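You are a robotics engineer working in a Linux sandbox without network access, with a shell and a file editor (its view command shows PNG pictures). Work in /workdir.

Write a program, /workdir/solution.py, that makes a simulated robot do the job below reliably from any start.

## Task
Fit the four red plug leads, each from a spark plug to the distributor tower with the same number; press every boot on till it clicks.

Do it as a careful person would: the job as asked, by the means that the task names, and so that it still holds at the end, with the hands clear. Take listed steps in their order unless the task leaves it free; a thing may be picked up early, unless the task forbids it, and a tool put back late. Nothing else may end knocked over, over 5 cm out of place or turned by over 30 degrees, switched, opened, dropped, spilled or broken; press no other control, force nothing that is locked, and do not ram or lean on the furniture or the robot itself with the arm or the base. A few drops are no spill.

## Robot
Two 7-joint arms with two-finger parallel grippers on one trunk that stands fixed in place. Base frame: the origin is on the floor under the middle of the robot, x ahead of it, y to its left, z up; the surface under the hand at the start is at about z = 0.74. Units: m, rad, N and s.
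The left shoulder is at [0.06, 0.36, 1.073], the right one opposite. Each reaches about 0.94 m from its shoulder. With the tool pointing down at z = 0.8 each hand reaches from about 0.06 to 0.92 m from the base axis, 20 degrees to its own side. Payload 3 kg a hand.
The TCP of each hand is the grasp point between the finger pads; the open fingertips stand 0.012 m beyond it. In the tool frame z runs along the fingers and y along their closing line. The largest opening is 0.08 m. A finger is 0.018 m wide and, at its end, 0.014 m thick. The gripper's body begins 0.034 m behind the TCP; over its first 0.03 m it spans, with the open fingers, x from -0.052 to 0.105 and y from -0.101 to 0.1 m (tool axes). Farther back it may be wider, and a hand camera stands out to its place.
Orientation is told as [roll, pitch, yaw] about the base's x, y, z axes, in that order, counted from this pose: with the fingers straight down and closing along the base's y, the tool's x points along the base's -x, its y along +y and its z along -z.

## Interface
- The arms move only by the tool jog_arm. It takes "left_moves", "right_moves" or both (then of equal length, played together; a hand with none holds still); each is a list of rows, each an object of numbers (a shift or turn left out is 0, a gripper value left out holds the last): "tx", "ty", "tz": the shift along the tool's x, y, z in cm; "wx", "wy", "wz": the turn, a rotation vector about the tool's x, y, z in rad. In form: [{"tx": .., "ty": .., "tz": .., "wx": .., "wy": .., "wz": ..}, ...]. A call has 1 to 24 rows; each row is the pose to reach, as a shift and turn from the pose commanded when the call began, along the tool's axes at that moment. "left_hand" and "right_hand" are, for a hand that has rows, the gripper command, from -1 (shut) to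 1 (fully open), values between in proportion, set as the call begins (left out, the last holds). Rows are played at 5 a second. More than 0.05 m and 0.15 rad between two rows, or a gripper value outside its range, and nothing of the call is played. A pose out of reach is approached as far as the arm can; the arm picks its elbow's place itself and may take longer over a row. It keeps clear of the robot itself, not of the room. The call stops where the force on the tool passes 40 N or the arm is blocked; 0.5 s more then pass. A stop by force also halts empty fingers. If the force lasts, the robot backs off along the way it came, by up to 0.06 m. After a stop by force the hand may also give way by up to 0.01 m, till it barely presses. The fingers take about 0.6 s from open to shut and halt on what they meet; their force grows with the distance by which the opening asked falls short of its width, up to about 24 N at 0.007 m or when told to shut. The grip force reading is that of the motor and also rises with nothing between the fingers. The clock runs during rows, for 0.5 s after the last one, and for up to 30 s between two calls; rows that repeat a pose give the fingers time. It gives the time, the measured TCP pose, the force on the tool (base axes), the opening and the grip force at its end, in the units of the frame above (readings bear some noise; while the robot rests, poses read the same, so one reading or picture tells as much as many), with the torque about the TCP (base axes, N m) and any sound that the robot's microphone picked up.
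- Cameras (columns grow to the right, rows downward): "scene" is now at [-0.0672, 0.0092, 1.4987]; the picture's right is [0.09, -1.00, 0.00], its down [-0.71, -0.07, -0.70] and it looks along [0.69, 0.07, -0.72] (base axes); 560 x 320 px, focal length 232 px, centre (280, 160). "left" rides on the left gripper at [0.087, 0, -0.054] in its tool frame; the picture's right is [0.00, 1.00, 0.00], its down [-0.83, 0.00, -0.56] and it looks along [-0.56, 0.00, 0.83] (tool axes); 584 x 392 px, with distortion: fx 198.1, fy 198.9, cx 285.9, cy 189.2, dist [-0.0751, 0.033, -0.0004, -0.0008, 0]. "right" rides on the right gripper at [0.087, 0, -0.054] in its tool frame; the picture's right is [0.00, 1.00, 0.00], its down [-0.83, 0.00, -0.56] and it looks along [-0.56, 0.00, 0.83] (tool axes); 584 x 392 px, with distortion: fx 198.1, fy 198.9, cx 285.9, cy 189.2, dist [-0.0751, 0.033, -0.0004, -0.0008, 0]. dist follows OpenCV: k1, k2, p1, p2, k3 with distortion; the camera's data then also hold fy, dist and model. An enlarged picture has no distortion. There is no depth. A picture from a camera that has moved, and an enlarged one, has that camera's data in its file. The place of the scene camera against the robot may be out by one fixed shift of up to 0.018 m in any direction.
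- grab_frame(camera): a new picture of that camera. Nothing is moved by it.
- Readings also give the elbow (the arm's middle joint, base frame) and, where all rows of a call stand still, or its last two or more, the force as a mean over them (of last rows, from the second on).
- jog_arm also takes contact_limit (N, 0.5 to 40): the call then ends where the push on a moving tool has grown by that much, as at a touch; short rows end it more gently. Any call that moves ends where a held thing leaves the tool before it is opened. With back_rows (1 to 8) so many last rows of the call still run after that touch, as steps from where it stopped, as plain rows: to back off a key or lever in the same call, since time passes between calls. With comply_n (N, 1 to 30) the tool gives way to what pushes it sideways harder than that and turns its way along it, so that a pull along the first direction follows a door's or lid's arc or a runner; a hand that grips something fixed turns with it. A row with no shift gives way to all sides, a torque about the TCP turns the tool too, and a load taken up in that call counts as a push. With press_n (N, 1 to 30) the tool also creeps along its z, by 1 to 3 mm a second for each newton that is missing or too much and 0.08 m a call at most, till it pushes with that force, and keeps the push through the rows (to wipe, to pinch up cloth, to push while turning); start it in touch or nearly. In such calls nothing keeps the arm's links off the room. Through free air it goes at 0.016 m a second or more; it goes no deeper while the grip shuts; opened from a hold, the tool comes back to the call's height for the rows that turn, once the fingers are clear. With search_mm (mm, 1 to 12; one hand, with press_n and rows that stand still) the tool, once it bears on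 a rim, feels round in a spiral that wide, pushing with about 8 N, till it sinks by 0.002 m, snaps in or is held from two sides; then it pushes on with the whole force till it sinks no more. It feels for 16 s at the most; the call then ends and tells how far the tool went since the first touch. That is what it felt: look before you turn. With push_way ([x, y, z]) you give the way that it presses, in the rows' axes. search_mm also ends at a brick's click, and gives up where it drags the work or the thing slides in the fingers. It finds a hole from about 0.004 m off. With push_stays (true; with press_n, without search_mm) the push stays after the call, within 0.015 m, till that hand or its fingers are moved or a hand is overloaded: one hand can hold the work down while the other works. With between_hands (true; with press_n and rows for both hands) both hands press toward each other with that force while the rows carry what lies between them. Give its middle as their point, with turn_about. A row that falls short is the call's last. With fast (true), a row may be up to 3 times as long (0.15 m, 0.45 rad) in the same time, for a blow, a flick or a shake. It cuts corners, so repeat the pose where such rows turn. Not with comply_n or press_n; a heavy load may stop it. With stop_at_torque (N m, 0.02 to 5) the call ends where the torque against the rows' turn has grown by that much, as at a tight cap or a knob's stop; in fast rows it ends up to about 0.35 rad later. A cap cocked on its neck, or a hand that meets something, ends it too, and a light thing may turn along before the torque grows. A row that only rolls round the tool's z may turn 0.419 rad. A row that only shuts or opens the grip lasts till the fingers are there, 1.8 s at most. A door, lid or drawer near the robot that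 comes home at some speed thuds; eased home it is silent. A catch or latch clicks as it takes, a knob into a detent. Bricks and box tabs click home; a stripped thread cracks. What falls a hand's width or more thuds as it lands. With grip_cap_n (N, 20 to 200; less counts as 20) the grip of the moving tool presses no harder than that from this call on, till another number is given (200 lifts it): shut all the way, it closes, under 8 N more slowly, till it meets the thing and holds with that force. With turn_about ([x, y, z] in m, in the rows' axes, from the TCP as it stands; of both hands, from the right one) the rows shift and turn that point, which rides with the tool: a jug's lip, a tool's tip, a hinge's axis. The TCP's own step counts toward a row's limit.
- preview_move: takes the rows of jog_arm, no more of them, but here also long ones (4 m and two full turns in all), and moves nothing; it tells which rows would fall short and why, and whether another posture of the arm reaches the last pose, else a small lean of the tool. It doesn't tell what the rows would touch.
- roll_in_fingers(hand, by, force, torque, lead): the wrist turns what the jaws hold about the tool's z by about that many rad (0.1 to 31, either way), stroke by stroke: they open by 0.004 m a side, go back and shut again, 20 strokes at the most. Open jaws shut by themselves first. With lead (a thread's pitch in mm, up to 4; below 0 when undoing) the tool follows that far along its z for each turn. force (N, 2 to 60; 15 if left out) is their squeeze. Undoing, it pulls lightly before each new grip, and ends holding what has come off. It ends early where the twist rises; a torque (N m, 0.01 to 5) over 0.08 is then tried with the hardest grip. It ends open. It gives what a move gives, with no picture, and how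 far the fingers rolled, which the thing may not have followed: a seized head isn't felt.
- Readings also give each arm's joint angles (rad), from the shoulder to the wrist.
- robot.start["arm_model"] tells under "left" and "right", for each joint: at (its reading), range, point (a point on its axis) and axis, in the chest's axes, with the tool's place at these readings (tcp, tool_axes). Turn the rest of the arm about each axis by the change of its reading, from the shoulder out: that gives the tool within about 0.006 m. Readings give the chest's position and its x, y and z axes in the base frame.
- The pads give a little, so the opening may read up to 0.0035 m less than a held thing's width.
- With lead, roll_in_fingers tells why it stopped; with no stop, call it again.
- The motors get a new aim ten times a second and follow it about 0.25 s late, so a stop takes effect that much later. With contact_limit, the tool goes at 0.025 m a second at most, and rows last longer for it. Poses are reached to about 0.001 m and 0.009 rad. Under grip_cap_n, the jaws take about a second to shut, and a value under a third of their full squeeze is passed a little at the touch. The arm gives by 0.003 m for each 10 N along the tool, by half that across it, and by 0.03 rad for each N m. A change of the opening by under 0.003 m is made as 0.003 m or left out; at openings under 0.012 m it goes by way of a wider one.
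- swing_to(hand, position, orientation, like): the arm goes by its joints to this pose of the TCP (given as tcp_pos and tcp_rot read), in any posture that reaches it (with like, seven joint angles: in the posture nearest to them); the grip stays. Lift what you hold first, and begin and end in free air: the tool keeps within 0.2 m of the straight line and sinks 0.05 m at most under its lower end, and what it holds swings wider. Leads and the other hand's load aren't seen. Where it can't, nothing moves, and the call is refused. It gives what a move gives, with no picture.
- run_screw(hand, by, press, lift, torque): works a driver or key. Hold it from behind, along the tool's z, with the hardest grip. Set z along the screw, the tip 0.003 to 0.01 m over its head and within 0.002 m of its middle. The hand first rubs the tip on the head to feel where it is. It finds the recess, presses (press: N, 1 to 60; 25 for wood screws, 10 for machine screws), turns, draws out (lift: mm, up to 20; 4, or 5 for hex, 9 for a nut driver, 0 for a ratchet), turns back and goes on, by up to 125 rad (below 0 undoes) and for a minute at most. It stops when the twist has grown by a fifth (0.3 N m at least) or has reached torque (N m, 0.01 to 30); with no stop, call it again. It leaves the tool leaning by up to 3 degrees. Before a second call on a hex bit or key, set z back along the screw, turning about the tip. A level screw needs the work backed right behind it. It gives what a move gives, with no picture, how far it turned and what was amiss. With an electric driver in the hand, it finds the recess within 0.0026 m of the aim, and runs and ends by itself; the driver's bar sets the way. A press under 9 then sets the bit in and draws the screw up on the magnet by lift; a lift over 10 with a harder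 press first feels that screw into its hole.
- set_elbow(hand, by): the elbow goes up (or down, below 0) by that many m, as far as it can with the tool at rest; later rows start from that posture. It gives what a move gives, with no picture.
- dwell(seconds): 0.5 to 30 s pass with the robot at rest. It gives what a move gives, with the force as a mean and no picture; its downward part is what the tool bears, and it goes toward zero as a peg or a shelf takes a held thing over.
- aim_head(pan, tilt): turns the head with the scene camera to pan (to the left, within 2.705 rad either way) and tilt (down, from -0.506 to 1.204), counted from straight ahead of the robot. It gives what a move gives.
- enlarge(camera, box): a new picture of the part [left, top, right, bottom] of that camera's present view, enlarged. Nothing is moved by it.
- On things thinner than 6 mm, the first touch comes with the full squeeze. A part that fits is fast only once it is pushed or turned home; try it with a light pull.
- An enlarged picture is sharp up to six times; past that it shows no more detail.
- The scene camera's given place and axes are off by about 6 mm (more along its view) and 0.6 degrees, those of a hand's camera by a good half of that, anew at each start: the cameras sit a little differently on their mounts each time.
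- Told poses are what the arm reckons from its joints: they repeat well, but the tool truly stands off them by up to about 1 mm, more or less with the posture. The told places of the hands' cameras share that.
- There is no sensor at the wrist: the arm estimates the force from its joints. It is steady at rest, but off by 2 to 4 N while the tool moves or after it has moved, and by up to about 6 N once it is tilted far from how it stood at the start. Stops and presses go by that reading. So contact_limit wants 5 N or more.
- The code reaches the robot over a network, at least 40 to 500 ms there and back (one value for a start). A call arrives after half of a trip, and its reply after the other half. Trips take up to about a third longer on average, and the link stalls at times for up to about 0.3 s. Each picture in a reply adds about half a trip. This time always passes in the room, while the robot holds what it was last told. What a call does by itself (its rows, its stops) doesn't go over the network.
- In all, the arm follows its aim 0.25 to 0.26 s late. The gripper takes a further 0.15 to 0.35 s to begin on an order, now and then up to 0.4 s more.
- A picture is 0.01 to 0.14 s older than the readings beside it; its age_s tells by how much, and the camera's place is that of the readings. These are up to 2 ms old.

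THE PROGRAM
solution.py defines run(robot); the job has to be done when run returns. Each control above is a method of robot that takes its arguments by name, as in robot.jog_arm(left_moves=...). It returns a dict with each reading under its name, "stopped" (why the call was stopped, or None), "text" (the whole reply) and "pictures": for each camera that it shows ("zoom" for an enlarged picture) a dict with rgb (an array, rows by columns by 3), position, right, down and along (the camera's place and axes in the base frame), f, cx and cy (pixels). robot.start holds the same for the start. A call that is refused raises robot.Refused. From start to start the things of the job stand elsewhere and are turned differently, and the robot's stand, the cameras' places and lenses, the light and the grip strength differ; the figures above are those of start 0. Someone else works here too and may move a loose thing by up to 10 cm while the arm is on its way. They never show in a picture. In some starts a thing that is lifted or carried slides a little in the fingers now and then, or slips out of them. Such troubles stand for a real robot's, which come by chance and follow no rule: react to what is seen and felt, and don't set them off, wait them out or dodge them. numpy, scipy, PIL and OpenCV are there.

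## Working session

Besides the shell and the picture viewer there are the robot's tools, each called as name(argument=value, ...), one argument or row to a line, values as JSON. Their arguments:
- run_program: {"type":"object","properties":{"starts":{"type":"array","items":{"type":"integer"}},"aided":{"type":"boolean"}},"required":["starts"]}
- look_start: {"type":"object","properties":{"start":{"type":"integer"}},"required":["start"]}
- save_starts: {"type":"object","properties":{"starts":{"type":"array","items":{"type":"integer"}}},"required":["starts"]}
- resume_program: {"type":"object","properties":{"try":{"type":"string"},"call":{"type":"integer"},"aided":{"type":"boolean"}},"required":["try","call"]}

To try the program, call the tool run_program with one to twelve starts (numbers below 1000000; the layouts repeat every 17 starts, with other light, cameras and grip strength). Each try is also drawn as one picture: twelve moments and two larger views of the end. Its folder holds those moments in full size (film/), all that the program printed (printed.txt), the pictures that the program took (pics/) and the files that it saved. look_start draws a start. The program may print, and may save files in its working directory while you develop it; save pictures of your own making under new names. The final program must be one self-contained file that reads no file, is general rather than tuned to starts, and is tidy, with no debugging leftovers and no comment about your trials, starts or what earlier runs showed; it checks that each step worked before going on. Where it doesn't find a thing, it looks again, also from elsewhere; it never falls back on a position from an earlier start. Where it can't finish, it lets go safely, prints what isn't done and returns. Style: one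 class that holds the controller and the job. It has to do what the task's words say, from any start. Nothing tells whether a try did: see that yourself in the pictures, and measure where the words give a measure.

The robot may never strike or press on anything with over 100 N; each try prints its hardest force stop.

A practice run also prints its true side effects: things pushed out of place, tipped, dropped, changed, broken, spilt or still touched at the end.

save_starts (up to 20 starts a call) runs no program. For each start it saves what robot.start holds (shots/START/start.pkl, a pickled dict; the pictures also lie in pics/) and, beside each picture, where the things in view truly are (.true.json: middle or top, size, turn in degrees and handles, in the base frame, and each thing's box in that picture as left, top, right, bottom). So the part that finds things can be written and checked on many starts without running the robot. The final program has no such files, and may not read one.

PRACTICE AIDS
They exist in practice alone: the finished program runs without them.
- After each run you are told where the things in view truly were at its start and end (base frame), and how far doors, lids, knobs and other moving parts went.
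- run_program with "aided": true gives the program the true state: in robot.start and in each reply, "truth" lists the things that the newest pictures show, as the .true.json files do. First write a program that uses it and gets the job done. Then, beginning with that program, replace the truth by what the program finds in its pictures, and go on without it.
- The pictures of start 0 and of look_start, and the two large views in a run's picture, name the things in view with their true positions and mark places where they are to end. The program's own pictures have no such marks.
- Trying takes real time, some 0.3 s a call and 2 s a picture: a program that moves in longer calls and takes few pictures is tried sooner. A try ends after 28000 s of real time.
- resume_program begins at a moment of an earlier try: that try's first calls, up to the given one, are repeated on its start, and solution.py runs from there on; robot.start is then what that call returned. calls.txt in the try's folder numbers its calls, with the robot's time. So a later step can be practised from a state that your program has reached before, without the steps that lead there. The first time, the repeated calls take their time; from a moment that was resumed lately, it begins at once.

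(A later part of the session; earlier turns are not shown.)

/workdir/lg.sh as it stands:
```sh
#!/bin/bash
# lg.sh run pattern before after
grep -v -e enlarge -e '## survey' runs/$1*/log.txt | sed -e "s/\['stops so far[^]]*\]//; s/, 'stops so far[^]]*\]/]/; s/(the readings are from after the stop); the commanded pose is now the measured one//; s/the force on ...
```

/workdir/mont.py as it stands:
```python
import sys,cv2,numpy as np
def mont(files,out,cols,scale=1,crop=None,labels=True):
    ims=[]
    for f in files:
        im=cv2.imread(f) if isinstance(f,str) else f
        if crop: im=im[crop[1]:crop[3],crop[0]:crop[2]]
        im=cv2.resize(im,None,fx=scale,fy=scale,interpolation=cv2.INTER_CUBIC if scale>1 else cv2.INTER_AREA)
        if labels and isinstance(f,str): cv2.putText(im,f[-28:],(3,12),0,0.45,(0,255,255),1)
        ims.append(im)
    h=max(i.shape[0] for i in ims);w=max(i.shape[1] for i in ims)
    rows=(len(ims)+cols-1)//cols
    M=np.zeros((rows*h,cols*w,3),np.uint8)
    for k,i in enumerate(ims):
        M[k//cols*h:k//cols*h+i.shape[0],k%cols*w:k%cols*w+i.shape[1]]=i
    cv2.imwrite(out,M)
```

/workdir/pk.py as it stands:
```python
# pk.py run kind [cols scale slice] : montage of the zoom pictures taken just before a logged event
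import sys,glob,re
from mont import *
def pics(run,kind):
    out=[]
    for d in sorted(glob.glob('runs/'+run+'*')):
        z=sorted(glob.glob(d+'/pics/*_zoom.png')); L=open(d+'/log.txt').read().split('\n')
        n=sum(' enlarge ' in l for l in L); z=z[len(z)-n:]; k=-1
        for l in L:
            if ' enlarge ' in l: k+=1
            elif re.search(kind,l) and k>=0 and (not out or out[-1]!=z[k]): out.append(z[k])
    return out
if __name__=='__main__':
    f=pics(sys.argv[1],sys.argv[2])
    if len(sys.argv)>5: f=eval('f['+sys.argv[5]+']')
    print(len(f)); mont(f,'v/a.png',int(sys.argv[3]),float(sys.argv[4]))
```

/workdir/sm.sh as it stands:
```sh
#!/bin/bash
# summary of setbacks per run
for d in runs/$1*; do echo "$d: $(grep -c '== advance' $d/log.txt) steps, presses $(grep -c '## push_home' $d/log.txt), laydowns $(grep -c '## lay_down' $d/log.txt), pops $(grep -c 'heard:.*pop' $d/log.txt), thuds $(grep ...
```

```bash
cd /workdir && cat src/vision.py
```

```text
# ---------------------------------------------------------------- geometry

def unit(v):
    v = np.asarray(v, float)
    return v / np.linalg.norm(v, axis=-1, keepdims=True)


def turn(rotvec):
    return Rotation.from_rotvec(rotvec).as_matrix()


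def level(degrees):
    """The level direction at this bearing from the base's x axis."""
    a = np.radians(degrees)
    return np.stack([np.cos(a), np.sin(a), np.zeros_like(a)], -1)


def bearing(v):
    return np.degrees(np.arctan2(v[1], v[0]))


def wrap(degrees):
    return (degrees + 180) % 360 - 180


def slanted(heading, dip):
    """The direction with this bearing that points down by dip (degrees)."""
    d = np.radians(np.asarray(dip, float))[..., None]
    return level(heading) * np.cos(d) - UP * np.sin(d)


def dip_of(v):
    return np.degrees(np.arcsin(np.clip(-v[2], -1, 1)))


def across(v, axis):
    """The unit part of v that is square to axis."""
    return unit(v - axis * np.sum(v * axis, -1, keepdims=True))


def tool_frame(out, side, lean):
    """Tool axes that hold a boot whose mouth faces `out`, from `side`, leaning toward its cable."""
    side = across(side, out)
    s, c = np.sin(np.radians(lean)), np.cos(np.radians(lean))
    x, z = c * out + s * side, s * out - c * side
    return np.column_stack([x, np.cross(z, x), z])


def plain_hold(lean):
    """A boot in the fingers, in the tool's frame, with the fingertips level with its underside."""
    s, c = np.sin(np.radians(lean)), np.cos(np.radians(lean))
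    rise = 0.012 * c + 0.009 * abs(s) + 0.0018 - BOOT_RADIUS
    out = np.array([c, 0, s])
    return Item(mouth=GRIP_STATION * out - rise * np.array([s, 0, -c]), out=out, share=1.0)


def lean_of(hold):
    return np.degrees(np.arctan2(hold.out[2], hold.out[0]))


def fit_to_press(hold):
    return hold.share > 0.5 and 26 < lean_of(hold) < 58 and 0.014 < hold.mouth @ hold.out < 0.036


def righted(hold):
    """The hold after a boot that has turned in the fingers is turned back."""
    back = turn([0, np.radians(min(0, lean_of(hold) - LEAN + 3)), 0])
    return Item(mouth=back @ hold.mouth, out=back @ hold.out)


def holding_pose(hold, mouth, out, side):
    """The tool's pose at which a boot held like this has the given mouth and direction."""
    axes = tool_frame(out, side, lean_of(hold))
    return mouth - axes @ hold.mouth, axes


def catching_pose(mouth, outward):
    """The tool's pose over a boot that stands on its rim with its cord rising in this direction."""
    return holding_pose(plain_hold(LEAN), mouth, slanted(bearing(-outward), 50), UP)


def shifted(pose, by):
    return pose[0] + by, pose[1]


def balls(start, end, radius, step=0.006):
    """A chain of balls (x, y, z, radius) from one point to another."""
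    points = np.linspace(start, end, 2 + int(np.linalg.norm(end - start) / step))
    return np.column_stack([points, np.broadcast_to(radius, len(points))])


def boot_balls(boot):
    return balls(boot.mouth - 0.007 * boot.out, boot.mouth - 0.039 * boot.out, BOOT_RADIUS)


def arch(plug, tower):
    """The room that a fitted cord may take up between two post tips, as balls."""
    part = np.linspace(0, 1, 40)[:, None]
    height = 0.135 * np.sqrt(4 * part * (1 - part))
    spine = plug + (tower - plug) * part ** 2 * (3 - 2 * part) + (0.028 + height) * UP
    return np.hstack([spine, CORD_RADIUS + 0.2 * height])


def clearance(pose, opening, obstacles):
    """The least gap between the hand and a list of balls."""
    finger = FINGER_BOXES + [0, opening / 2, 0]
    boxes = np.concatenate([HAND_BOXES, finger, finger * [1, -1, 1]])
    near = obstacles[np.linalg.norm(obstacles[:, :3] - pose[0], axis=1) < 0.35]
    local = (near[:, :3] - pose[0]) @ pose[1]
    beyond = np.abs(local[:, None] - boxes.mean(1)) - np.ptp(boxes, axis=1) / 2
    distance = np.linalg.norm(np.maximum(beyond, 0), axis=-1) + np.minimum(beyond.max(-1), 0)
    return np.min(distance - near[:, 3:], initial=1.0)


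# ---------------------------------------------------------------- pictures

def picture(data):
    rgb = np.asarray(data["rgb"], np.float32)
    axes = Rotation.from_matrix(np.column_stack([data["right"], data["down"], data["along"]])).as_matrix()
    return Item(rgb=rgb, smooth=cv2.GaussianBlur(rgb, (0, 0), 0.8), origin=np.array(data["position"]),
                axes=axes, f=data["f"], centre=np.array([data["cx"], data["cy"]]))


def project(pic, points):
    local = (points - pic.origin) @ pic.axes
    return pic.centre + pic.f * local[..., :2] / np.maximum(local[..., 2:], 1e-3)


def cast(pic, pixels, height):
    """Where the rays through these pixels meet the level plane at this height."""
    local = (pixels - pic.centre) / pic.f
    rays = np.concatenate([local, np.ones_like(local[..., :1])], -1) @ pic.axes.T
    return pic.origin + rays * ((height - pic.origin[2]) / np.minimum(rays[..., 2], -1e-3))[..., None]


def corrected(pic, error):
    """The picture with its camera shifted and turned by a mounting error (camera axes)."""
    return Item(**{**vars(pic), "origin": pic.origin + pic.axes @ error[:3], "axes": pic.axes @ turn(error[3:])})


def in_view(pic, pixels, margin=2):
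    return np.all((pixels > margin) & (pixels < np.array(pic.rgb.shape[1::-1]) - margin), -1)


def sample(image, pixels):
    flat = pixels.reshape(-1, 2).astype(np.float32) - 0.5
    grid = np.concatenate([flat, np.zeros((-len(flat) % 512, 2), np.float32)]).reshape(-1, 512, 2)
    values = cv2.remap(image, grid, None, cv2.INTER_LINEAR, borderMode=cv2.BORDER_REPLICATE)
    return values.reshape((-1,) + image.shape[2:])[:len(flat)].reshape(pixels.shape[:-1] + image.shape[2:])


def plan_grid(centre, heading, half, step):
    """A level grid of points as seen from the robot: rows run toward it, columns to its right."""
    a, b = (np.arange(-round(h / step), round(h / step) + 1) * step for h in np.broadcast_to(half, 2))
    return centre - a[:, None, None] * level(heading) - b[None, :, None] * level(heading + 90)


def redness(rgb):
    return (rgb[..., 0] - rgb[..., 1:].max(-1)) / (rgb[..., 0] + rgb[..., 1:].max(-1) + 12)


def ramp(values, low, high):
    return np.clip((values - low) / (high - low), 0, 1).astype(np.float32)


def peak(score):
    """Row and column of the greatest value, to a fraction of a cell."""
    i, j = np.unravel_index(np.argmax(score[1:-1, 1:-1]), np.subtract(score.shape, 2))
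    near = score[i:i + 3, j:j + 3]
    shift = [np.clip(0.5 * (a - c) / min(a - 2 * b + c, -1e-9), -1, 1) for a, b, c in (near[:, 1], near[1])]
    return i + 1 + shift[0], j + 1 + shift[1]


def solve(residual, x, spread, start=None, soft=np.inf, rounds=4):
    """Gauss-Newton that keeps x within about `spread` of `start` and discounts residuals over `soft`."""
    start = x if start is None else start
    for _ in range(rounds):
        r = residual(x)
        slope = np.stack([(residual(x + 1e-3 * e) - r) / 1e-3 for e in np.diag(spread)], 1)
        weighted = slope.T / (1 + (r / soft) ** 2)
        x = x - spread * np.linalg.solve(weighted @ slope + np.eye(len(x)), weighted @ r + (x - start) / spread)
    return x


# ---------------------------------------------------------------- labels

def find_caps(pic):
    """The three likeliest places of the distributor cap: a red disc with a pale middle."""
    grid = plan_grid(np.array([0.65, 0, CAP_TOP]), 0, (0.35, 0.5), 0.002)
    pixels = project(pic, grid)
    red = ramp(redness(sample(pic.smooth, pixels)), 0.15, 0.3) * in_view(pic, pixels)
    radius = np.linalg.norm(plan_grid(np.zeros(3), 0, 0.04, 0.002), axis=-1)
    ring, middle = (radius > 0.022) & (radius < 0.04), radius < 0.012
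    score = cv2.filter2D(red, -1, ring / ring.sum() - 0.7 * middle / middle.sum())
    places = []
    for _ in range(3):
        places.append(grid.reshape(-1, 3)[score.argmax()])
        score[np.linalg.norm(grid - places[-1], axis=-1) < 0.05] = -1
    return places


def find_label(pic, guess, heading, size, cells, reach):
    """Middle and contrast of a block of white squares (`cells`: their offsets) near the guess."""
    step = 0.0004
    half = np.abs(cells).max() + size / 2 + 0.002
    offsets = plan_grid(np.zeros(3), 0, half, step)[..., None, :2] - cells
    rim = np.abs(offsets).max(-1).min(-1) - size / 2
    inner, outer = ramp(-np.abs(rim + 0.0007), -0.0007, 0), ramp(-np.abs(rim - 0.0007), -0.0007, 0)
    grid = plan_grid(guess, heading, half + reach, step)
    pixels = project(pic, grid)
    white = np.log(sample(pic.rgb, pixels)[..., 1] + 40)
    score = cv2.matchTemplate(white, inner / inner.sum() - outer / outer.sum(), cv2.TM_CCORR)
    i, j = np.subtract(peak(score), (len(score) - 1) / 2) * step
    middle = guess - i * level(heading) - j * level(heading + 90)
    return middle, score.max() * in_view(pic, project(pic, plan_grid(middle, heading, half, half))).all()


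def find_labels(pic, guess, heading, heights, reach):
    """The cap's label block and the four plug labels: their pixels, and their contrasts."""
    cap, contrast = max((find_label(pic, cast(pic, project(pic, guess), guess[2] + height), heading,
                                    CAP_LABEL, CAP_CELLS, reach) for height in heights), key=lambda found: found[1])
    found = [(cap, contrast)] + [find_label(pic, cap + turn(np.radians(heading) * UP) @ offset, heading,
                                            PLUG_LABEL, np.zeros((1, 2)), 0.009) for offset in PLUG_LABELS]
    return project(pic, np.array([place for place, _ in found])), np.array([contrast for _, contrast in found])


def read_digit(pic, middle, heading, size):
    """How well a label's ink matches each of the numbers 1 to 4."""
    grey = sample(pic.rgb, project(pic, plan_grid(middle, heading, 0.44 * size, size / 60)))[..., 1]
    ink = ramp(-grey, -0.65 * np.percentile(grey, 80), -0.4 * np.percentile(grey, 80))
    rows, columns = np.nonzero(ink > 0.5)
    if len(rows) < 20:
        return np.zeros(4)
    mid, wide = (columns.min() + columns.max() + 1) / 2, 0.3 * (np.ptp(rows) + 1)
    ink = np.pad(ink[rows.min():rows.max() + 1], ((0, 0), (20, 20)))[:, round(mid - wide) + 20:round(mid + wide) + 20]
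    seen = cv2.resize(ink, (6, 9), interpolation=cv2.INTER_AREA).ravel()
    return np.array([np.corrcoef(seen, [int(c) for c in glyph if c != " "])[0, 1] for glyph in GLYPHS])


# ---------------------------------------------------------------- round things

def outline(pic, end, axis, shape):
    """Points, tangents and inner points along the outline of a turned shape that runs from `end` along `axis`."""
    s = np.concatenate([np.linspace(a, b, round((b - a) / 0.001)) for a, b in shape.spans])
    radius = np.interp(s, *shape.profile.T)
    slope = (np.interp(s + 1e-5, *shape.profile.T) - radius) / 1e-5
    eye = pic.origin - end
    height = eye @ axis
    near = across(eye, axis)
    side = np.cross(axis, near)
    angle = np.arccos(np.clip((radius + slope * (height - s)) / (eye @ near), -0.95, 0.95))
    angle, s, radius, slope = np.r_[angle, -angle], np.tile(s, 2), np.tile(radius, 2), np.tile(slope, 2)
    spokes = np.cos(angle)[:, None] * near + np.sin(angle)[:, None] * side
    inner = end + s[:, None] * axis
    points, tangents = inner + radius[:, None] * spokes, axis + slope[:, None] * spokes
    rim = np.linspace(-1, 1, 13)[:, None] + (np.pi if height < 0 else 0)
    return (np.vstack([points, end + radius[0] * (np.cos(rim) * near + np.sin(rim) * side)]),
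            np.vstack([tangents, np.cos(rim) * side - np.sin(rim) * near]),
            np.vstack([inner, np.tile(end + 0.02 * axis, (len(rim), 1))]))


def find_edges(pic, points, tangents, inner, reach):
    """The edge of a dark thing beside each outline point: its pixel, normal (m a pixel) and weight."""
    pixels = project(pic, points)
    along = unit(project(pic, points + 1e-4 * tangents) - pixels)
    normal = along[:, ::-1] * [1, -1]
    normal *= np.sign(np.sum(normal * (pixels - project(pic, inner)), 1) + 1e-9)[:, None]
    scale = pic.f / np.median((points - pic.origin) @ pic.axes[:, 2])
    span = max(reach * scale, 2.0)
    offsets = np.arange(-round(2 * span) - 5, round(2 * span) + 3) / 2
    spots = (pixels[:, None, None] + offsets[:, None, None] * normal[:, None, None]
             + np.array([-1.5, 0, 1.5])[:, None] * along[:, None, None])
    colours = sample(pic.smooth, spots).mean(2)
    inside, outside, offsets = colours[:, 3:-4, 0], colours[:, 7:, 0], offsets[5:-2]
    rise = outside - inside
    strength = rise / (inside + outside + 150) * ramp(-redness(colours[:, :-7]), -0.35, -0.2)
    best = np.arange(len(pixels)), np.argmax(strength * (1 - 0.5 * (offsets / span) ** 2), 1)
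    share = np.maximum(rise - 0.5 * rise[best][:, None], 1e-9) * (np.abs(offsets - offsets[best[1], None]) <= 2.5)
    shift = share @ offsets / share.sum(1)
    return pixels + shift[:, None] * normal, normal / scale, ramp(strength[best], 0.01, 0.05) * in_view(pic, pixels, 4)


def fit_shape(pics, place, spread, shape, reaches):
    """Moves a turned shape onto its edges in the pictures.

    place(x) gives its end and axis for parameters x that start at zero; a second picture may see
    it a little shifted. Returns x and the share of the outline that lies on an edge.
    """
    spread = np.r_[spread, [0.001] * 3]
    x = zero = np.zeros(len(spread))

    def points(pic, x):
        end, axis = place(x)
        return outline(pic, end if pic is pics[0] else end + x[-3:], axis, shape)

    def residual(x):
        return np.concatenate([np.sum((project(pic, points(pic, x)[0]) - found) * normal, 1) * weight
                               / max(reach / 3, 0.0003, 0.6 * np.linalg.norm(normal[0]))
                               for pic, (found, normal, weight) in zip(pics, edges)])

    for reach in reaches:
        edges = [find_edges(pic, *points(pic, x), reach) for pic in pics]
        x = solve(residual, x, spread, zero, soft=1.0, rounds=3)
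    strong = np.concatenate([weight for _, _, weight in edges]) > 0.5
    return x, np.mean(strong & (np.abs(residual(x)) < 1.2))


def refine_resting(pics, boot, height, tilt, reach):
    """Fits a boot to its outline; its mouth may leave its floor by about `height`, its dip change by about `tilt`."""
    def place(x):
        out = slanted(bearing(boot.out) + x[3], dip_of(boot.out) + x[4])
        mouth = boot.mouth + x[:3] + GRIP_STATION * (out - boot.out)
        mouth[2] = boot.floor + BOOT_RADIUS * np.hypot(*out[:2]) + x[2]
        return mouth, -out

    x, share = fit_shape(pics, place, (0.005, 0.005, height, 15, tilt), BOOT, [reach, 0.7 * reach, 0.0015, 0.001, 0.0007])
    mouth, axis = place(x)
    return Item(mouth=mouth, out=-axis, floor=boot.floor, share=share)


def laid_flat(boot):
    """The boot with its middle where it is, but flat on the bench."""
    out, middle = across(boot.out, UP), boot.mouth - GRIP_STATION * boot.out
    return Item(**{**vars(boot), "mouth": np.r_[middle[:2], BENCH + BOOT_RADIUS] + GRIP_STATION * out, "out": out})


def refine_held(pic, hold, slide):
    """Fits the boot between the fingers to its outline in a picture given in the tool's frame."""
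    def place(x):
        out = turn([0, x[3], x[4]]) @ hold.out
        return hold.mouth + x[:3] + slide * hold.out + GRIP_STATION * (out - hold.out), -out

    x, share = fit_shape([pic], place, (0.003, 0.001, 0.003, 0.12, 0.01), HELD_BOOT, [0.003, 0.002, 0.001, 0.0007, 0.0005])
    mouth, axis = place(x)
    return Item(mouth=mouth, out=-axis, share=share)


def spot_boots(pic, dips, wanted, floor=BENCH):
    """Boots that lie on a floor or rest their mouth on it: dark, with a red cord behind them."""
    red = ramp(redness(pic.smooth), 0.2, 0.4)
    light = np.log(pic.smooth.max(-1) + 15)
    size = BOOT_RADIUS * pic.f / np.linalg.norm(cast(pic, np.array(red.shape[::-1]) / 2, BENCH) - pic.origin)
    step = max(1, int(size / 3))
    window = np.ones((2 * int(0.7 * size) + 1,) * 2)
    beside_dark = light - cv2.erode(light + red, window) > 0.25
    joints = np.argwhere(((red > 0.5) & beside_dark)[::step, ::step])[:, ::-1] * step + 0.5
    joints = joints[wanted(cast(pic, joints, BENCH + 0.015))]
    if not len(joints):
        return []
    guesses = []
    for dip in dips:
        lift = BOOT_RADIUS * np.cos(np.radians(dip)) + BOOT_LENGTH * np.sin(np.radians(dip))
        out = slanted(np.arange(0.0, 360, 6), dip)
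        rear = cast(pic, joints, floor + lift)[:, None] + 0.001 * out
        mouth = rear + BOOT_LENGTH * out
        score = boot_likeness(pic, light, red, mouth, rear)
        guesses += [(score[i, j], mouth[i, j], out[j]) for i, j in enumerate(score.argmax(1))]
    boots = []
    for score, mouth, out in sorted(guesses, key=lambda g: -g[0]):
        if score < 0.5:
            break
        spine = project(pic, np.linspace(mouth, mouth - BOOT_LENGTH * out, 9))
        if all(np.linalg.norm(spine[4] - b.spine, axis=1).min() > 1.1 * size for b in boots):
            boots.append(Item(mouth=mouth, out=out, floor=floor, spine=spine))
    return boots


def boot_likeness(pic, light, red, mouth, rear):
    """0 to 1: how much the picture looks like a boot between these ends."""
    a, b = project(pic, mouth), project(pic, rear)
    radius = BOOT_RADIUS * pic.f / ((mouth + rear) / 2 - pic.origin).dot(pic.axes[:, 2])[..., None]
    facing = np.abs(np.sum(unit(mouth - rear) * unit(mouth - pic.origin), -1, keepdims=True))
    ahead = unit(a - b) * radius
    side = ahead[..., ::-1] * [1, -1]
    inside, outside = [], []
    for part, wide in ((0.08, 1), (0.3, 1), (0.5, 1), (0.7, 1), (0.9, 0.7)):
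        for sign in (-1, 1):
            inside.append(a + part * (b - a) + sign * (wide - 0.4) * side)
            outside.append(a + part * (b - a) + sign * (wide + 0.4) * side)
    for sign in (-0.5, 0, 0.5):
        inside.append(a + (facing - 0.4) * ahead + sign * side)
        outside.append(a + (facing + 0.4) * ahead + sign * side)
    inside, outside = np.array(inside), np.array(outside)
    body = sample(light, inside)
    edge = ramp(sample(light, outside) - np.maximum(body, np.median(body, 0)), 0.1, 0.55) * (1 - sample(red, inside))
    cord = sample(red, np.array([b - k * ahead for k in (0.4, 0.9, 1.5)])).mean(0)
    thin = 1 - sample(red, np.array([b - ahead + side, b - ahead - side])).min(0)
    return (0.7 * edge[:10].mean(0) + 0.3 * edge[10:].mean(0)) * (0.3 + 0.7 * cord * thin)
```

```bash
cd /workdir && ls runs/030_start120 | head -60; grep -E '== advance|@@|!!|## (lay_down|choose_landing|find_slanted|take_boot)' runs/030_start120/log.txt | cut -c1-220; cat runs/030_start120/printed.txt | tail -20
```

```text
calls.txt
film
film.png
log.txt
pics
printed.txt
solution.py
state014.pkl
state021.pkl
state025.pkl
state032.pkl
state038.pkl
state042.pkl
state049.pkl
state060.pkl
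state068.pkl
state071.pkl
state074.pkl
state082.pkl
state088.pkl
state094.pkl
state100.pkl
state106.pkl
state112.pkl
state118.pkl
== advance [] [] at call 14
  ## take_boot [] -> None  cpu 1.5
== advance [] ['right'] at call 21
  ## choose_landing [-1] -> [0.5213 0.0612 0.74  ]  cpu 0.2
  @@ drop right ['move', 'travel', 'take_far_boot', 'w'] [-0.14  -0.237  0.294] seated []
  !! take_far_boot RuntimeError('a boot has slipped from the fingers')
== advance [] ['right'] at call 25
  ## take_boot [] -> None  cpu 1.2
== advance [] ['left'] at call 32
  ## choose_landing [1] -> [ 0.5208 -0.1788  0.74  ]  cpu 0.2
  !! find_slanted RuntimeError('the free boot of the lead does not stand as it should')
  !! take_far_boot RuntimeError('the free boot of the lead does not stand as it should')
== advance [] ['left'] at call 38
  ## choose_landing [1] -> [ 0.5807 -0.2189  0.74  ]  cpu 0.1
  @@ drop left ['move', 'travel', 'take_far_boot', 'w'] [-0.139  0.239  0.292] seated []
  !! take_far_boot RuntimeError('a boot has slipped from the fingers')
== advance [] ['left'] at call 42
  ## take_boot [] -> None  cpu 0.9
== advance [] ['right'] at call 49
  ## choose_landing [-1] -> [0.5715 0.1611 0.74  ]  cpu 0.1
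  ## find_slanted [] -> {mouth=[0.5816 0.1427 0.7441] out=[ 0.142   0.5153 -0.8452] floor=0.7400 share=0.9899}  cpu 0.4
  ## find_slanted [] -> {mouth=[0.5787 0.1416 0.7456] out=[ 0.125   0.5222 -0.8436] floor=0.7400 share=0.9949}  cpu 1.1
== advance [] ['right', 'left'] at call 60
  @@ drop right ['move', 'travel', 'press_on', 'w'] [ 0.08  -0.102  0.083] seated []
  !! press_on RuntimeError('injected slip')
  !! fit_lead RuntimeError('injected slip')
== advance [] ['right', 'left'] at call 68
  !! fit_lead RuntimeError('a boot sits badly in the fingers')
== advance [] ['right', 'left'] at call 71
  ## lay_down [right] -> None  cpu 0.0
== advance [] ['left'] at call 74
  ## choose_landing [1] -> [ 0.5207 -0.2188  0.74  ]  cpu 0.1
  !! find_slanted RuntimeError('the free boot of the lead does not stand as it should')
  !! take_far_boot RuntimeError('the free boot of the lead does not stand as it should')
== advance [] ['left'] at call 82
  ## choose_landing [1] -> [ 0.5209 -0.1388  0.74  ]  cpu 0.1
  !! find_slanted RuntimeError('the free boot of the lead does not stand as it should')
  !! take_far_boot RuntimeError('the free boot of the lead does not stand as it should')
== advance [] ['left'] at call 88
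  ## choose_landing [1] -> [ 0.5208 -0.1788  0.74  ]  cpu 0.1
  !! find_slanted RuntimeError('the free boot of the lead does not stand as it should')
  !! take_far_boot RuntimeError('the free boot of the lead does not stand as it should')
== advance [] ['left'] at call 94
  ## choose_landing [1] -> [ 0.5508 -0.1988  0.74  ]  cpu 0.2
  !! find_slanted RuntimeError('the free boot of the lead does not stand as it should')
  !! take_far_boot RuntimeError('the free boot of the lead does not stand as it should')
== advance [] ['left'] at call 100
  ## choose_landing [1] -> [ 0.5807 -0.2189  0.74  ]  cpu 0.2
  !! find_slanted RuntimeError('the free boot of the lead does not stand as it should')
  !! take_far_boot RuntimeError('the free boot of the lead does not stand as it should')
== advance [] ['left'] at call 106
  ## choose_landing [1] -> [ 0.5908 -0.1789  0.74  ]  cpu 0.2
  !! find_slanted RuntimeError('the free boot of the lead does not stand as it should')
  !! take_far_boot RuntimeError('the free boot of the lead does not stand as it should')
== advance [] ['left'] at call 112
  ## choose_landing [1] -> [ 0.5207 -0.2188  0.74  ]  cpu 0.1
  !! find_slanted RuntimeError('the free boot of the lead does not stand as it should')
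  !! take_far_boot RuntimeError('the free boot of the lead does not stand as it should')
== advance [] ['left'] at call 118
  ## choose_landing [1] -> [ 0.521  -0.0988  0.74  ]  cpu 0.2
  !! find_slanted RuntimeError('the free boot of the lead does not stand as it should')
  !! take_far_boot RuntimeError('the free boot of the lead does not stand as it should')
  ## lay_down [left] -> None  cpu 0.0
Setback: a boot has slipped from the fingers.
Setback: the free boot of the lead does not stand as it should.
Setback: a boot has slipped from the fingers.
Setback: injected slip.
Setback: a boot sits badly in the fingers.
Setback: the free boot of the lead does not stand as it should.
Setback: the free boot of the lead does not stand as it should.
Setback: the free boot of the lead does not stand as it should.
Setback: the free boot of the lead does not stand as it should.
Setback: the free boot of the lead does not stand as it should.
Setback: the free boot of the lead does not stand as it should.
Setback: the free boot of the lead does not stand as it should.
Setback: the free boot of the lead does not stand as it should.
Not fitted: leads [1, 2, 3, 4].
```

```bash
cd /workdir && ls runs/030_start120/pics | tail -45 | tr '\n' ' '; python3 pk.py 030_start120 '## choose_landing|!! find_slanted' 4 0.7 '-16:'; ls runs/030_start120/film
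```

```text
065_zoom.png 070_zoom.json 070_zoom.png 073_zoom.json 073_zoom.png 079_zoom.json 079_zoom.png 080_zoom.json 080_zoom.png 088_zoom.json 088_zoom.png 089_zoom.json 089_zoom.png 098_zoom.json 098_zoom.png 103_zoom.json 103_zoom.png 105_zoom.json 105_zoom.png 110_zoom.json 110_zoom.png 113_zoom.json 113_zoom.png 118_zoom.json 118_zoom.png 120_zoom.json 120_zoom.png 125_zoom.json 125_zoom.png 127_zoom.json 127_zoom.png 132_zoom.json 132_zoom.png 134_zoom.json 134_zoom.png 139_zoom.json 139_zoom.png 141_zoom.json 141_zoom.png 146_zoom.json 146_zoom.png 148_zoom.json 148_zoom.png 153_zoom.json 153_zoom.png 16
00_0s.png
01_20s.png
02_40s.png
03_55s.png
04_77s.png
05_104s.png
06_125s.png
07_155s.png
08_189s.png
09_214s.png
10_258s.png
11_290s.png
```

View /workdir/v/a.png

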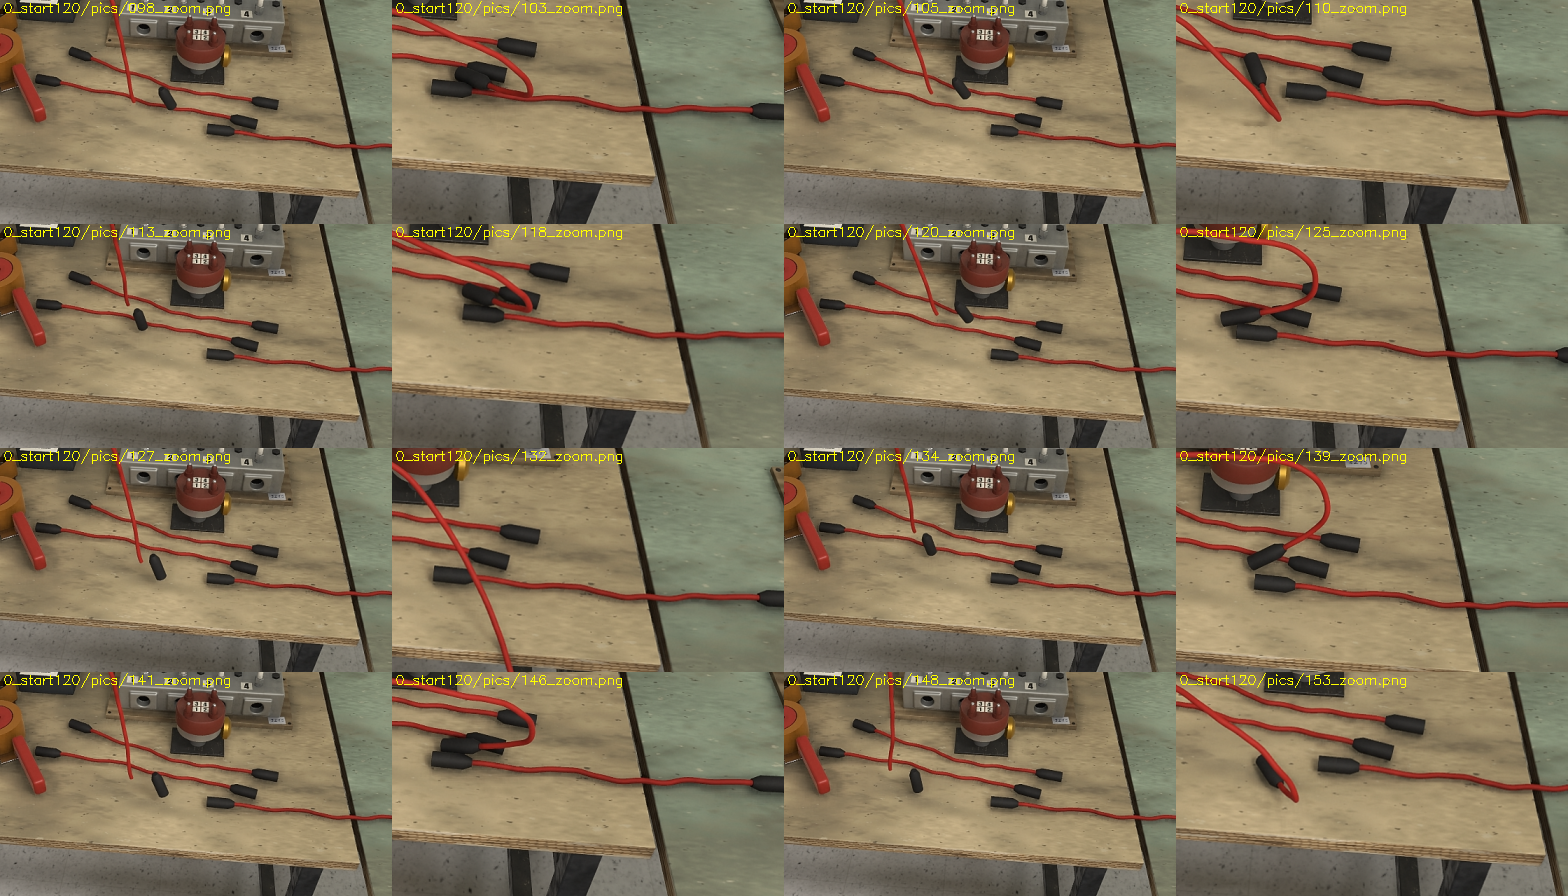

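```bash
cd /workdir && python3 -c "
from PIL import Image
import glob
fs=['089','098','127','148','110','153']
ims=[Image.open(f'runs/030_start120/pics/{f}_zoom.png') for f in fs]
print([i.size for i in ims])
W=Image.new('RGB',(1680,1000))
W.paste(ims[0].resize((560,376)),(0,0))
for k,i in enumerate(ims[1:4]):
    W.paste(i.crop((130,90,290,210)).resize((560,420),Image.LANCZOS),(560*k,400))
W.paste(ims[4],(560,0)); W.paste(ims[5],(1120,0))
W.crop((0,0,1680,820)).save('v/a.png')
"; ./lg.sh 030_start120 '@@ drop right.*press_on' 3 28 250
```

```text
[(584, 391), (560, 320), (560, 320), (560, 320), (560, 320), (560, 320)]
  ## choose_azimuth [left 4] -> 100  cpu 0.1
66 L 131.9 8 [0.7213, 0.0725, 0.9242] [-0.002, -0.838, -1.395] F [3.1, 1.7, -1.2] w 0.0177 q [-0.7, 1.4, 1.3, 1.7, -0.8, 0.6, -0.8]  
66 R 131.9 8 [0.7906, -0.1216, 0.9162] [-0.002, -0.859, 1.216] F [-1.5, -1.5, -0.9] w 0.018 q [0.2, 0.7, -0.0, 1.5, 1.2, 0.7, -1.9]  
  @@ drop right ['move', 'travel', 'press_on', 'w'] [ 0.08  -0.102  0.083] seated []
67 R 133.6 3 [0.7907, -0.1216, 0.9152] [0.002, -0.857, 1.215] F [-1.3, -1.4, -0.9] w 0.0502 q [0.2, 0.7, -0.0, 1.5, 1.2, 0.7, -1.9]  
68 R 135.2 2 [0.7908, -0.1216, 0.9152] [0.0, -0.857, 1.215] F [-1.3, -1.4, -0.7] w 0.0058 q [0.2, 0.7, -0.0, 1.5, 1.2, 0.7, -1.9]  
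  !! press_on RuntimeError('injected slip')
  !! fit_lead RuntimeError('injected slip')
== advance [] ['right', 'left'] at call 68
69 L 137.9 10 [0.5594, 0.1012, 0.946] [0.002, -0.834, -1.402] F [0.1, -0.8, 0.1] w 0.0177 q [-1.1, 1.2, 1.4, 2.4, -1.0, 0.4, -0.6]  
69 R 137.9 10 [0.5597, -0.1354, 0.9469] [-0.003, -0.855, 1.396] F [1.8, 1.2, 0.7] w 0.0058 q [0.2, 0.1, 0.1, 2.3, 1.4, 0.8, -2.2]  
  ## measure_hold [left] -> True {mouth=[ 0.0111 -0.0005  0.0222] out=[0.7528 0.0002 0.6583] share=0.8571} lean 41.2 cpu 0.5
  ## measure_hold [right] -> False {mouth=[ 0.0089 -0.0001  0.025 ] out=[0.5984 0.0105 0.8011] share=0.0000} lean 53.2 cpu 0.5
  !! fit_lead RuntimeError('a boot sits badly in the fingers')
== advance [] ['right', 'left'] at call 71
72 L 144.5 23 [0.5597, 0.1289, 0.8148] [0.007, -0.089, -1.583] F [1.0, -27.2, -0.5] w 0.0159 q [-0.7, 1.0, 1.1, 2.1, -1.1, 0.8, -0.5]  
72 R 144.5 23 [0.5606, -0.1831, 0.7911] [-0.01, 0.56, 1.58] F [-0.5, 26.2, 3.0] w 0.0058 q [0.6, 0.6, -0.1, 2.1, -0.6, 0.9, -0.6]  
73 R 147.4 2 [0.5619, -0.1722, 0.7937] [-0.019, 0.55, 1.585] F [-0.9, -0.7, -1.5] w 0.0267 q [0.6, 0.6, -0.1, 2.1, -0.6, 0.9, -0.6]  
74 R 148.6 3 [0.5605, -0.1764, 0.8204] [-0.002, 0.576, 1.567] F [0.4, 0.1, -1.1] w 0.0267 q [0.6, 0.5, -0.1, 2.1, -0.6, 0.9, -0.7]  
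  ## lay_down [right] -> None  cpu 0.0
== advance [] ['left'] at call 74
75 R 151.1 9 [0.6517, -0.3375, 0.9831] [0.002, -0.087, 1.396] F [0.6, -1.4, -1.0] w 0.0267 q [0.2, 0.2, -0.2, 2.0, 0.2, 0.9, -1.5]  
76 R 154.6 0 [0.6519, -0.3378, 0.9833] [0.005, -0.086, 1.393] F [-1.4, -1.0, 0.3] w 0.0267 q [-1.2, 0.9, 1.4, 2.0, -0.9, 1.2, -0.8]  
77 L 158.2 15 [0.5725, 0.2213, 1.1285] [0.003, 0.457, -1.573] F [0.5, 0.7, -0.1] w 0.0168 q [-1.0, 0.4, 1.6, 1.9, -0.8, 1.6, -0.8]  
  ## choose_landing [1] -> [ 0.5207 -0.2188  0.74  ]  cpu 0.1
79 L 162.5 13 [0.5222, -0.0885, 1.09] [0.0, 0.459, -1.571] F [-0.9, -1.0, 1.4] w 0.0168 q [0.2, 0.8, 1.1, 1.2, -0.9, 1.9, -0.4]  
81 L 170.0 11 [0.5215, 0.1018, 0.9207] [0.0, 0.107, -1.573] F [-0.1, -1.3, 1.8] w 0.0168 q [-0.7, 0.7, 1.3, 2.2, -0.9, 1.1, -0.4]  
  !! find_slanted RuntimeError('the free boot of the lead does not stand as it should')
  !! take_far_boot RuntimeError('the free boot of the lead does not stand as it should')
== advance [] ['left'] at call 82
83 L 173.7 13 [0.5725, 0.2219, 1.1287] [-0.003, 0.454, -1.576] F [1.5, 0.6, 0.1] w 0.0168 q [-1.0, 0.5, 1.6, 1.9, -0.8, 1.7, -0.8]  
  ## choose_landing [1] -> [ 0.5209 -0.1388  0.74  ]  cpu 0.1
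```

View /workdir/v/a.png

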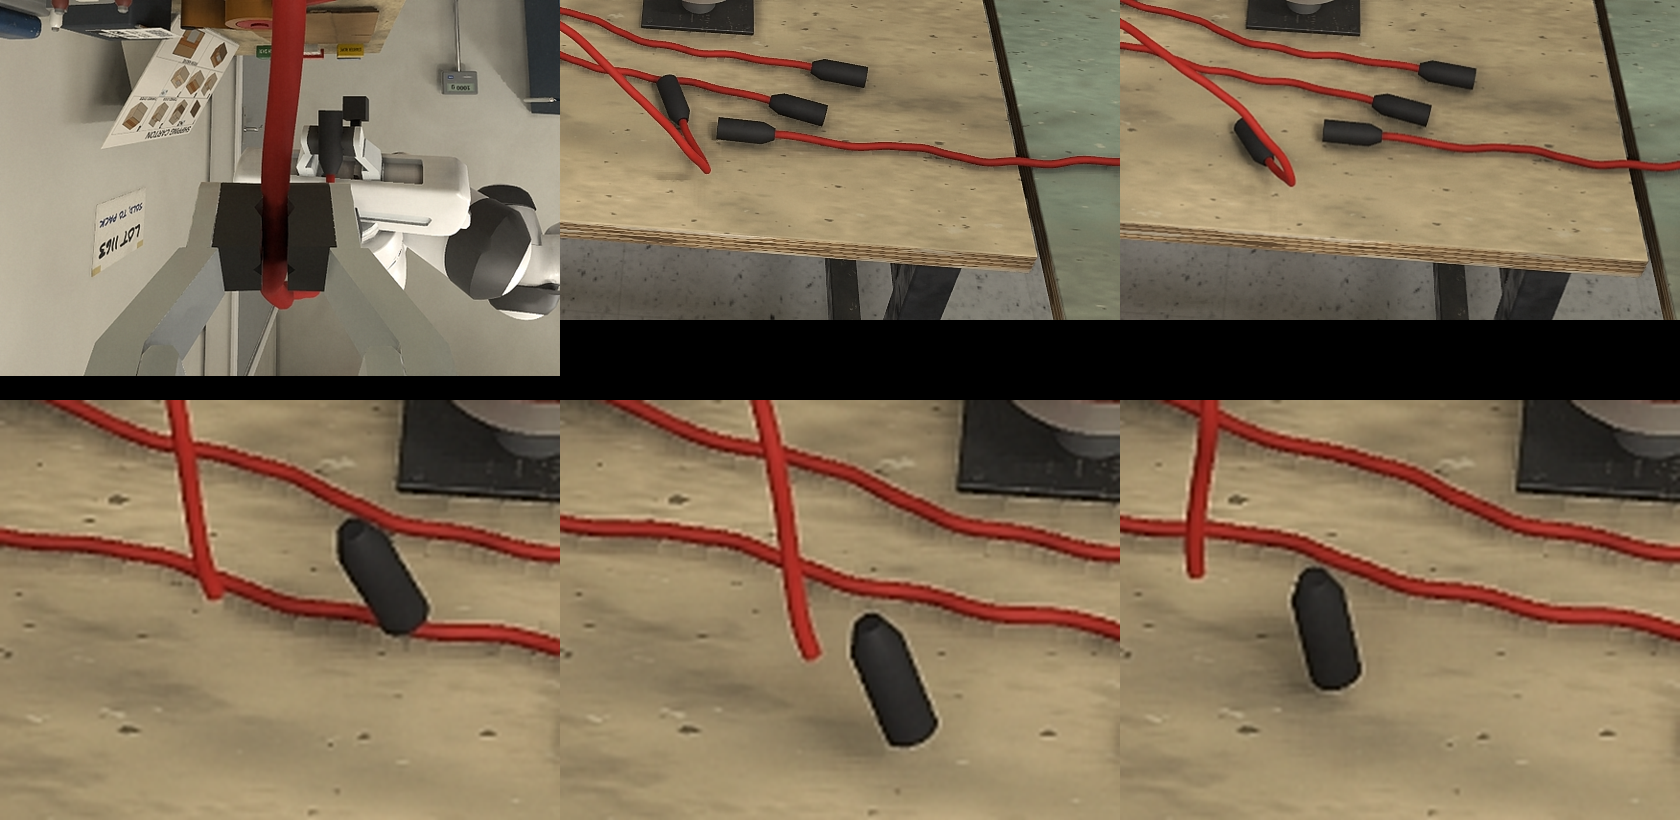

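```bash
cd /workdir && ./sm.sh 030_start11 | cut -c1-150; python3 pk.py 030_start11 '!! find_slanted' 4 0.7
```

```text
runs/030_start115: 19 steps, presses 9, laydowns 1, pops 0, thuds 1, minlean 35.4
  !! take_far_boot RuntimeError('a boot has slipped from the fingers')
  !! take_far_boot RuntimeError('the free boot of the lead does not stand as it should')
  !! fit_lead RuntimeError('a boot has slipped from the fingers')
runs/030_start116: 24 steps, presses 9, laydowns 2, pops 1, thuds 0, minlean 36.0
  !! take_far_boot RuntimeError('the free boot of the lead does not stand as it should')
  !! fit_lead RuntimeError('a boot has slipped from the fingers')
  !! fit_lead RuntimeError('a boot has slipped from the fingers')
  !! take_far_boot RuntimeError('a boot has slipped from the fingers')
runs/030_start117: 20 steps, presses 8, laydowns 2, pops 0, thuds 1, minlean 36.0
  !! lay_down RuntimeError('injected slip')
  !! lay_down RuntimeError('injected slip')
  !! take_far_boot RuntimeError('a boot has slipped from the fingers')
runs/030_start118: 20 steps, presses 8, laydowns 1, pops 0, thuds 1, minlean 34.9
  !! fit_lead RuntimeError('a boot has slipped from the fingers')
  !! take_far_boot RuntimeError('the free boot of the lead does not stand as it should')
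  !! take_far_boot RuntimeError('the free boot of the lead does not stand as it should')
  !! take_far_boot RuntimeError('the free boot of the lead does not stand as it should')
  !! take_far_boot RuntimeError('the free boot of the lead does not stand as it should')
runs/030_start119: 21 steps, presses 8, laydowns 2, pops 0, thuds 1, minlean 42.0
  !! take_far_boot RuntimeError('injected slip')
  !! take_far_boot RuntimeError('the free boot of the lead does not stand as it should')
  !! take_far_boot RuntimeError('a boot has slipped from the fingers')
  !! take_far_boot RuntimeError('injected slip')
7
```

View /workdir/v/a.png

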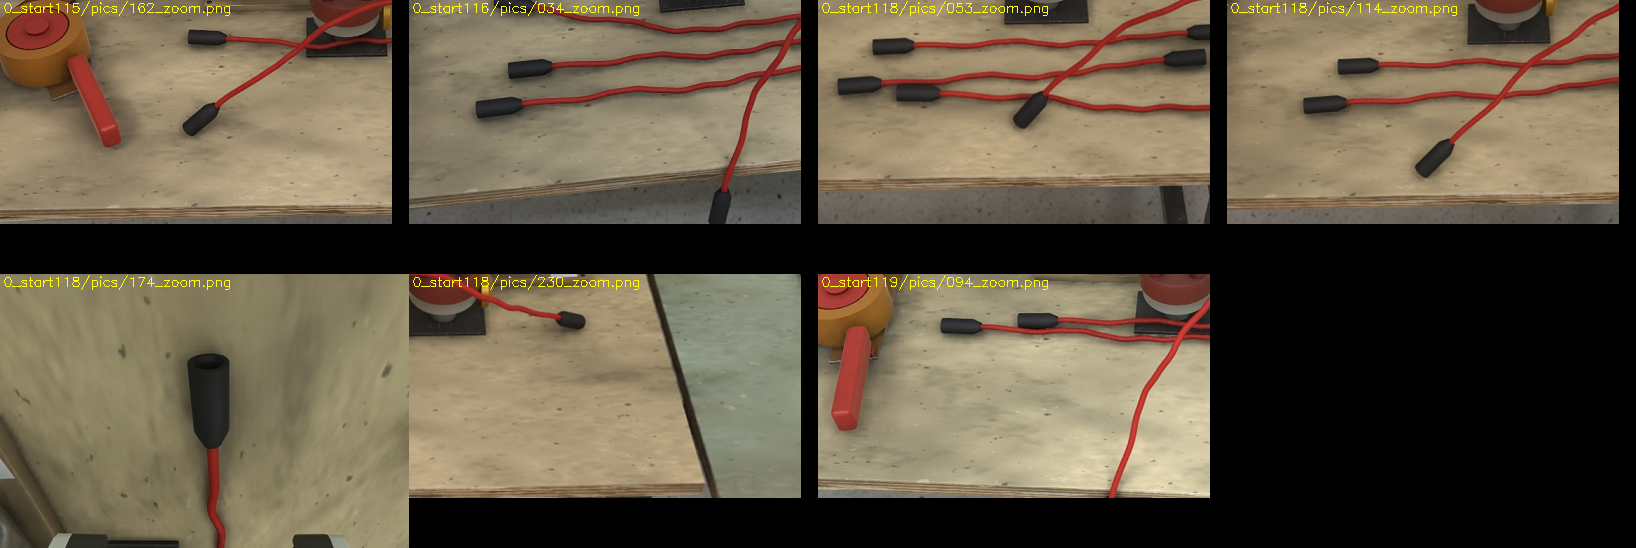

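```bash
cd /workdir && ls exp; cat exp/land2.py 2>/dev/null || cat exp/land.py; cat t_land.py; cat lib.py
```

```text
hang.py
hang_an.py
inject.py
land.py
land2.py
land3.py
land4.py
land5.py
land6.py
peek.py
reach.py
swing.py

def work(self):
    holder,=self.holds
    hand, side = OTHER[holder], HANDS[holder]
    self.park(hand)
    outward = self.toward(100 * side); A=np.array([outward,self.toward(10*side),UP])
    spot=self.at([-0.13,-0.18*side,-CAP_HEIGHT])
    def see():
        T=self.robot.r.grab_frame(camera='scene')['truth']; T=T['things'] if isinstance(T,dict) else T
        p=self.pose(holder)[0]
        B=[A@(np.array(t['centre'])-spot) for t in T if t['name']=='lead boot' and np.linalg.norm(np.array(t['centre'])-p)>0.05 and self.offset_of(np.array(t['centre']))[0]<-0.045]
        return B[0] if B else np.zeros(3)*np.nan
    def go(b,a,dip,pace=0.015):
        self.travel({holder: [self.hanging_pose(holder, spot + b * outward + a * UP,dip)]}, pace=pace)
    start=self.pose(holder)
    stops = [max(self.offset_of(start[0])[0], -0.15), 0.32 * side, 0.22], [-0.16, 0.25 * side, 0.2]
    self.travel({holder: [shifted(start, 0.05 * UP)] + [self.hanging_pose(holder, self.at(stop)) for stop in stops]}, pace=0.03)
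    for dip in (60,45,30,10):
        go(0.19,0.36,dip,0.025); self.robot.dwell(seconds=3); c=see()
        self.robot.log('  @@ dip',dip,'hang',np.round(c-[0.19,0,0.36],3))
        b0,a0=0.19-c[0],0.36-c[2]+0.024
        for slope in (0,1.5):
            go(b0,a0+0.03,dip); self.robot.dwell(seconds=2)
            for d in (0,0.01,0.02,0.04,0.06)+((0.08,0.1) if slope else ()):
                go(b0+slope*d,a0-d,dip,0.008)
                self.robot.log('  @@   slope',slope,'d',d,'at',round(b0+slope*d,3),round(a0-d,3),np.round(see(),3))
            go(b0+slope*0.05,a0+0.03,dip)
    raise KeyboardInterrupt
LeadFitter.work=work
from lib import S
import numpy as np,time
j=S.LeadFitter.__new__(S.LeadFitter); j.heading=0.; j.pairs={3:(2,4),4:(3,5),2:(1,7),1:(0,6)}; j.missed=[]
for seated in ({}, dict.fromkeys([2,4,3,5,1,7])):
  j.seated=seated
  for D in ([.71,-.12],[.71,-.02],[.66,.08],[.66,-.07]):
    j.centre=np.r_[D,S.CAP_TOP]
    for side in (1,-1):
        t=time.time(); j.missed=[]; o=[]
        for k in range(4):
            s=j.choose_landing(side,[],np.empty((0,4))); j.missed.append(s); o.append(np.round(j.offset_of(s)[:2],2).tolist())
        print(D,side,o,round((time.time()-t)/4,2))
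import types
S=types.ModuleType('S'); exec(open('/workdir/src/head.py').read()+open('/workdir/src/vision.py').read()+open('/workdir/src/job.py').read(),vars(S))
```

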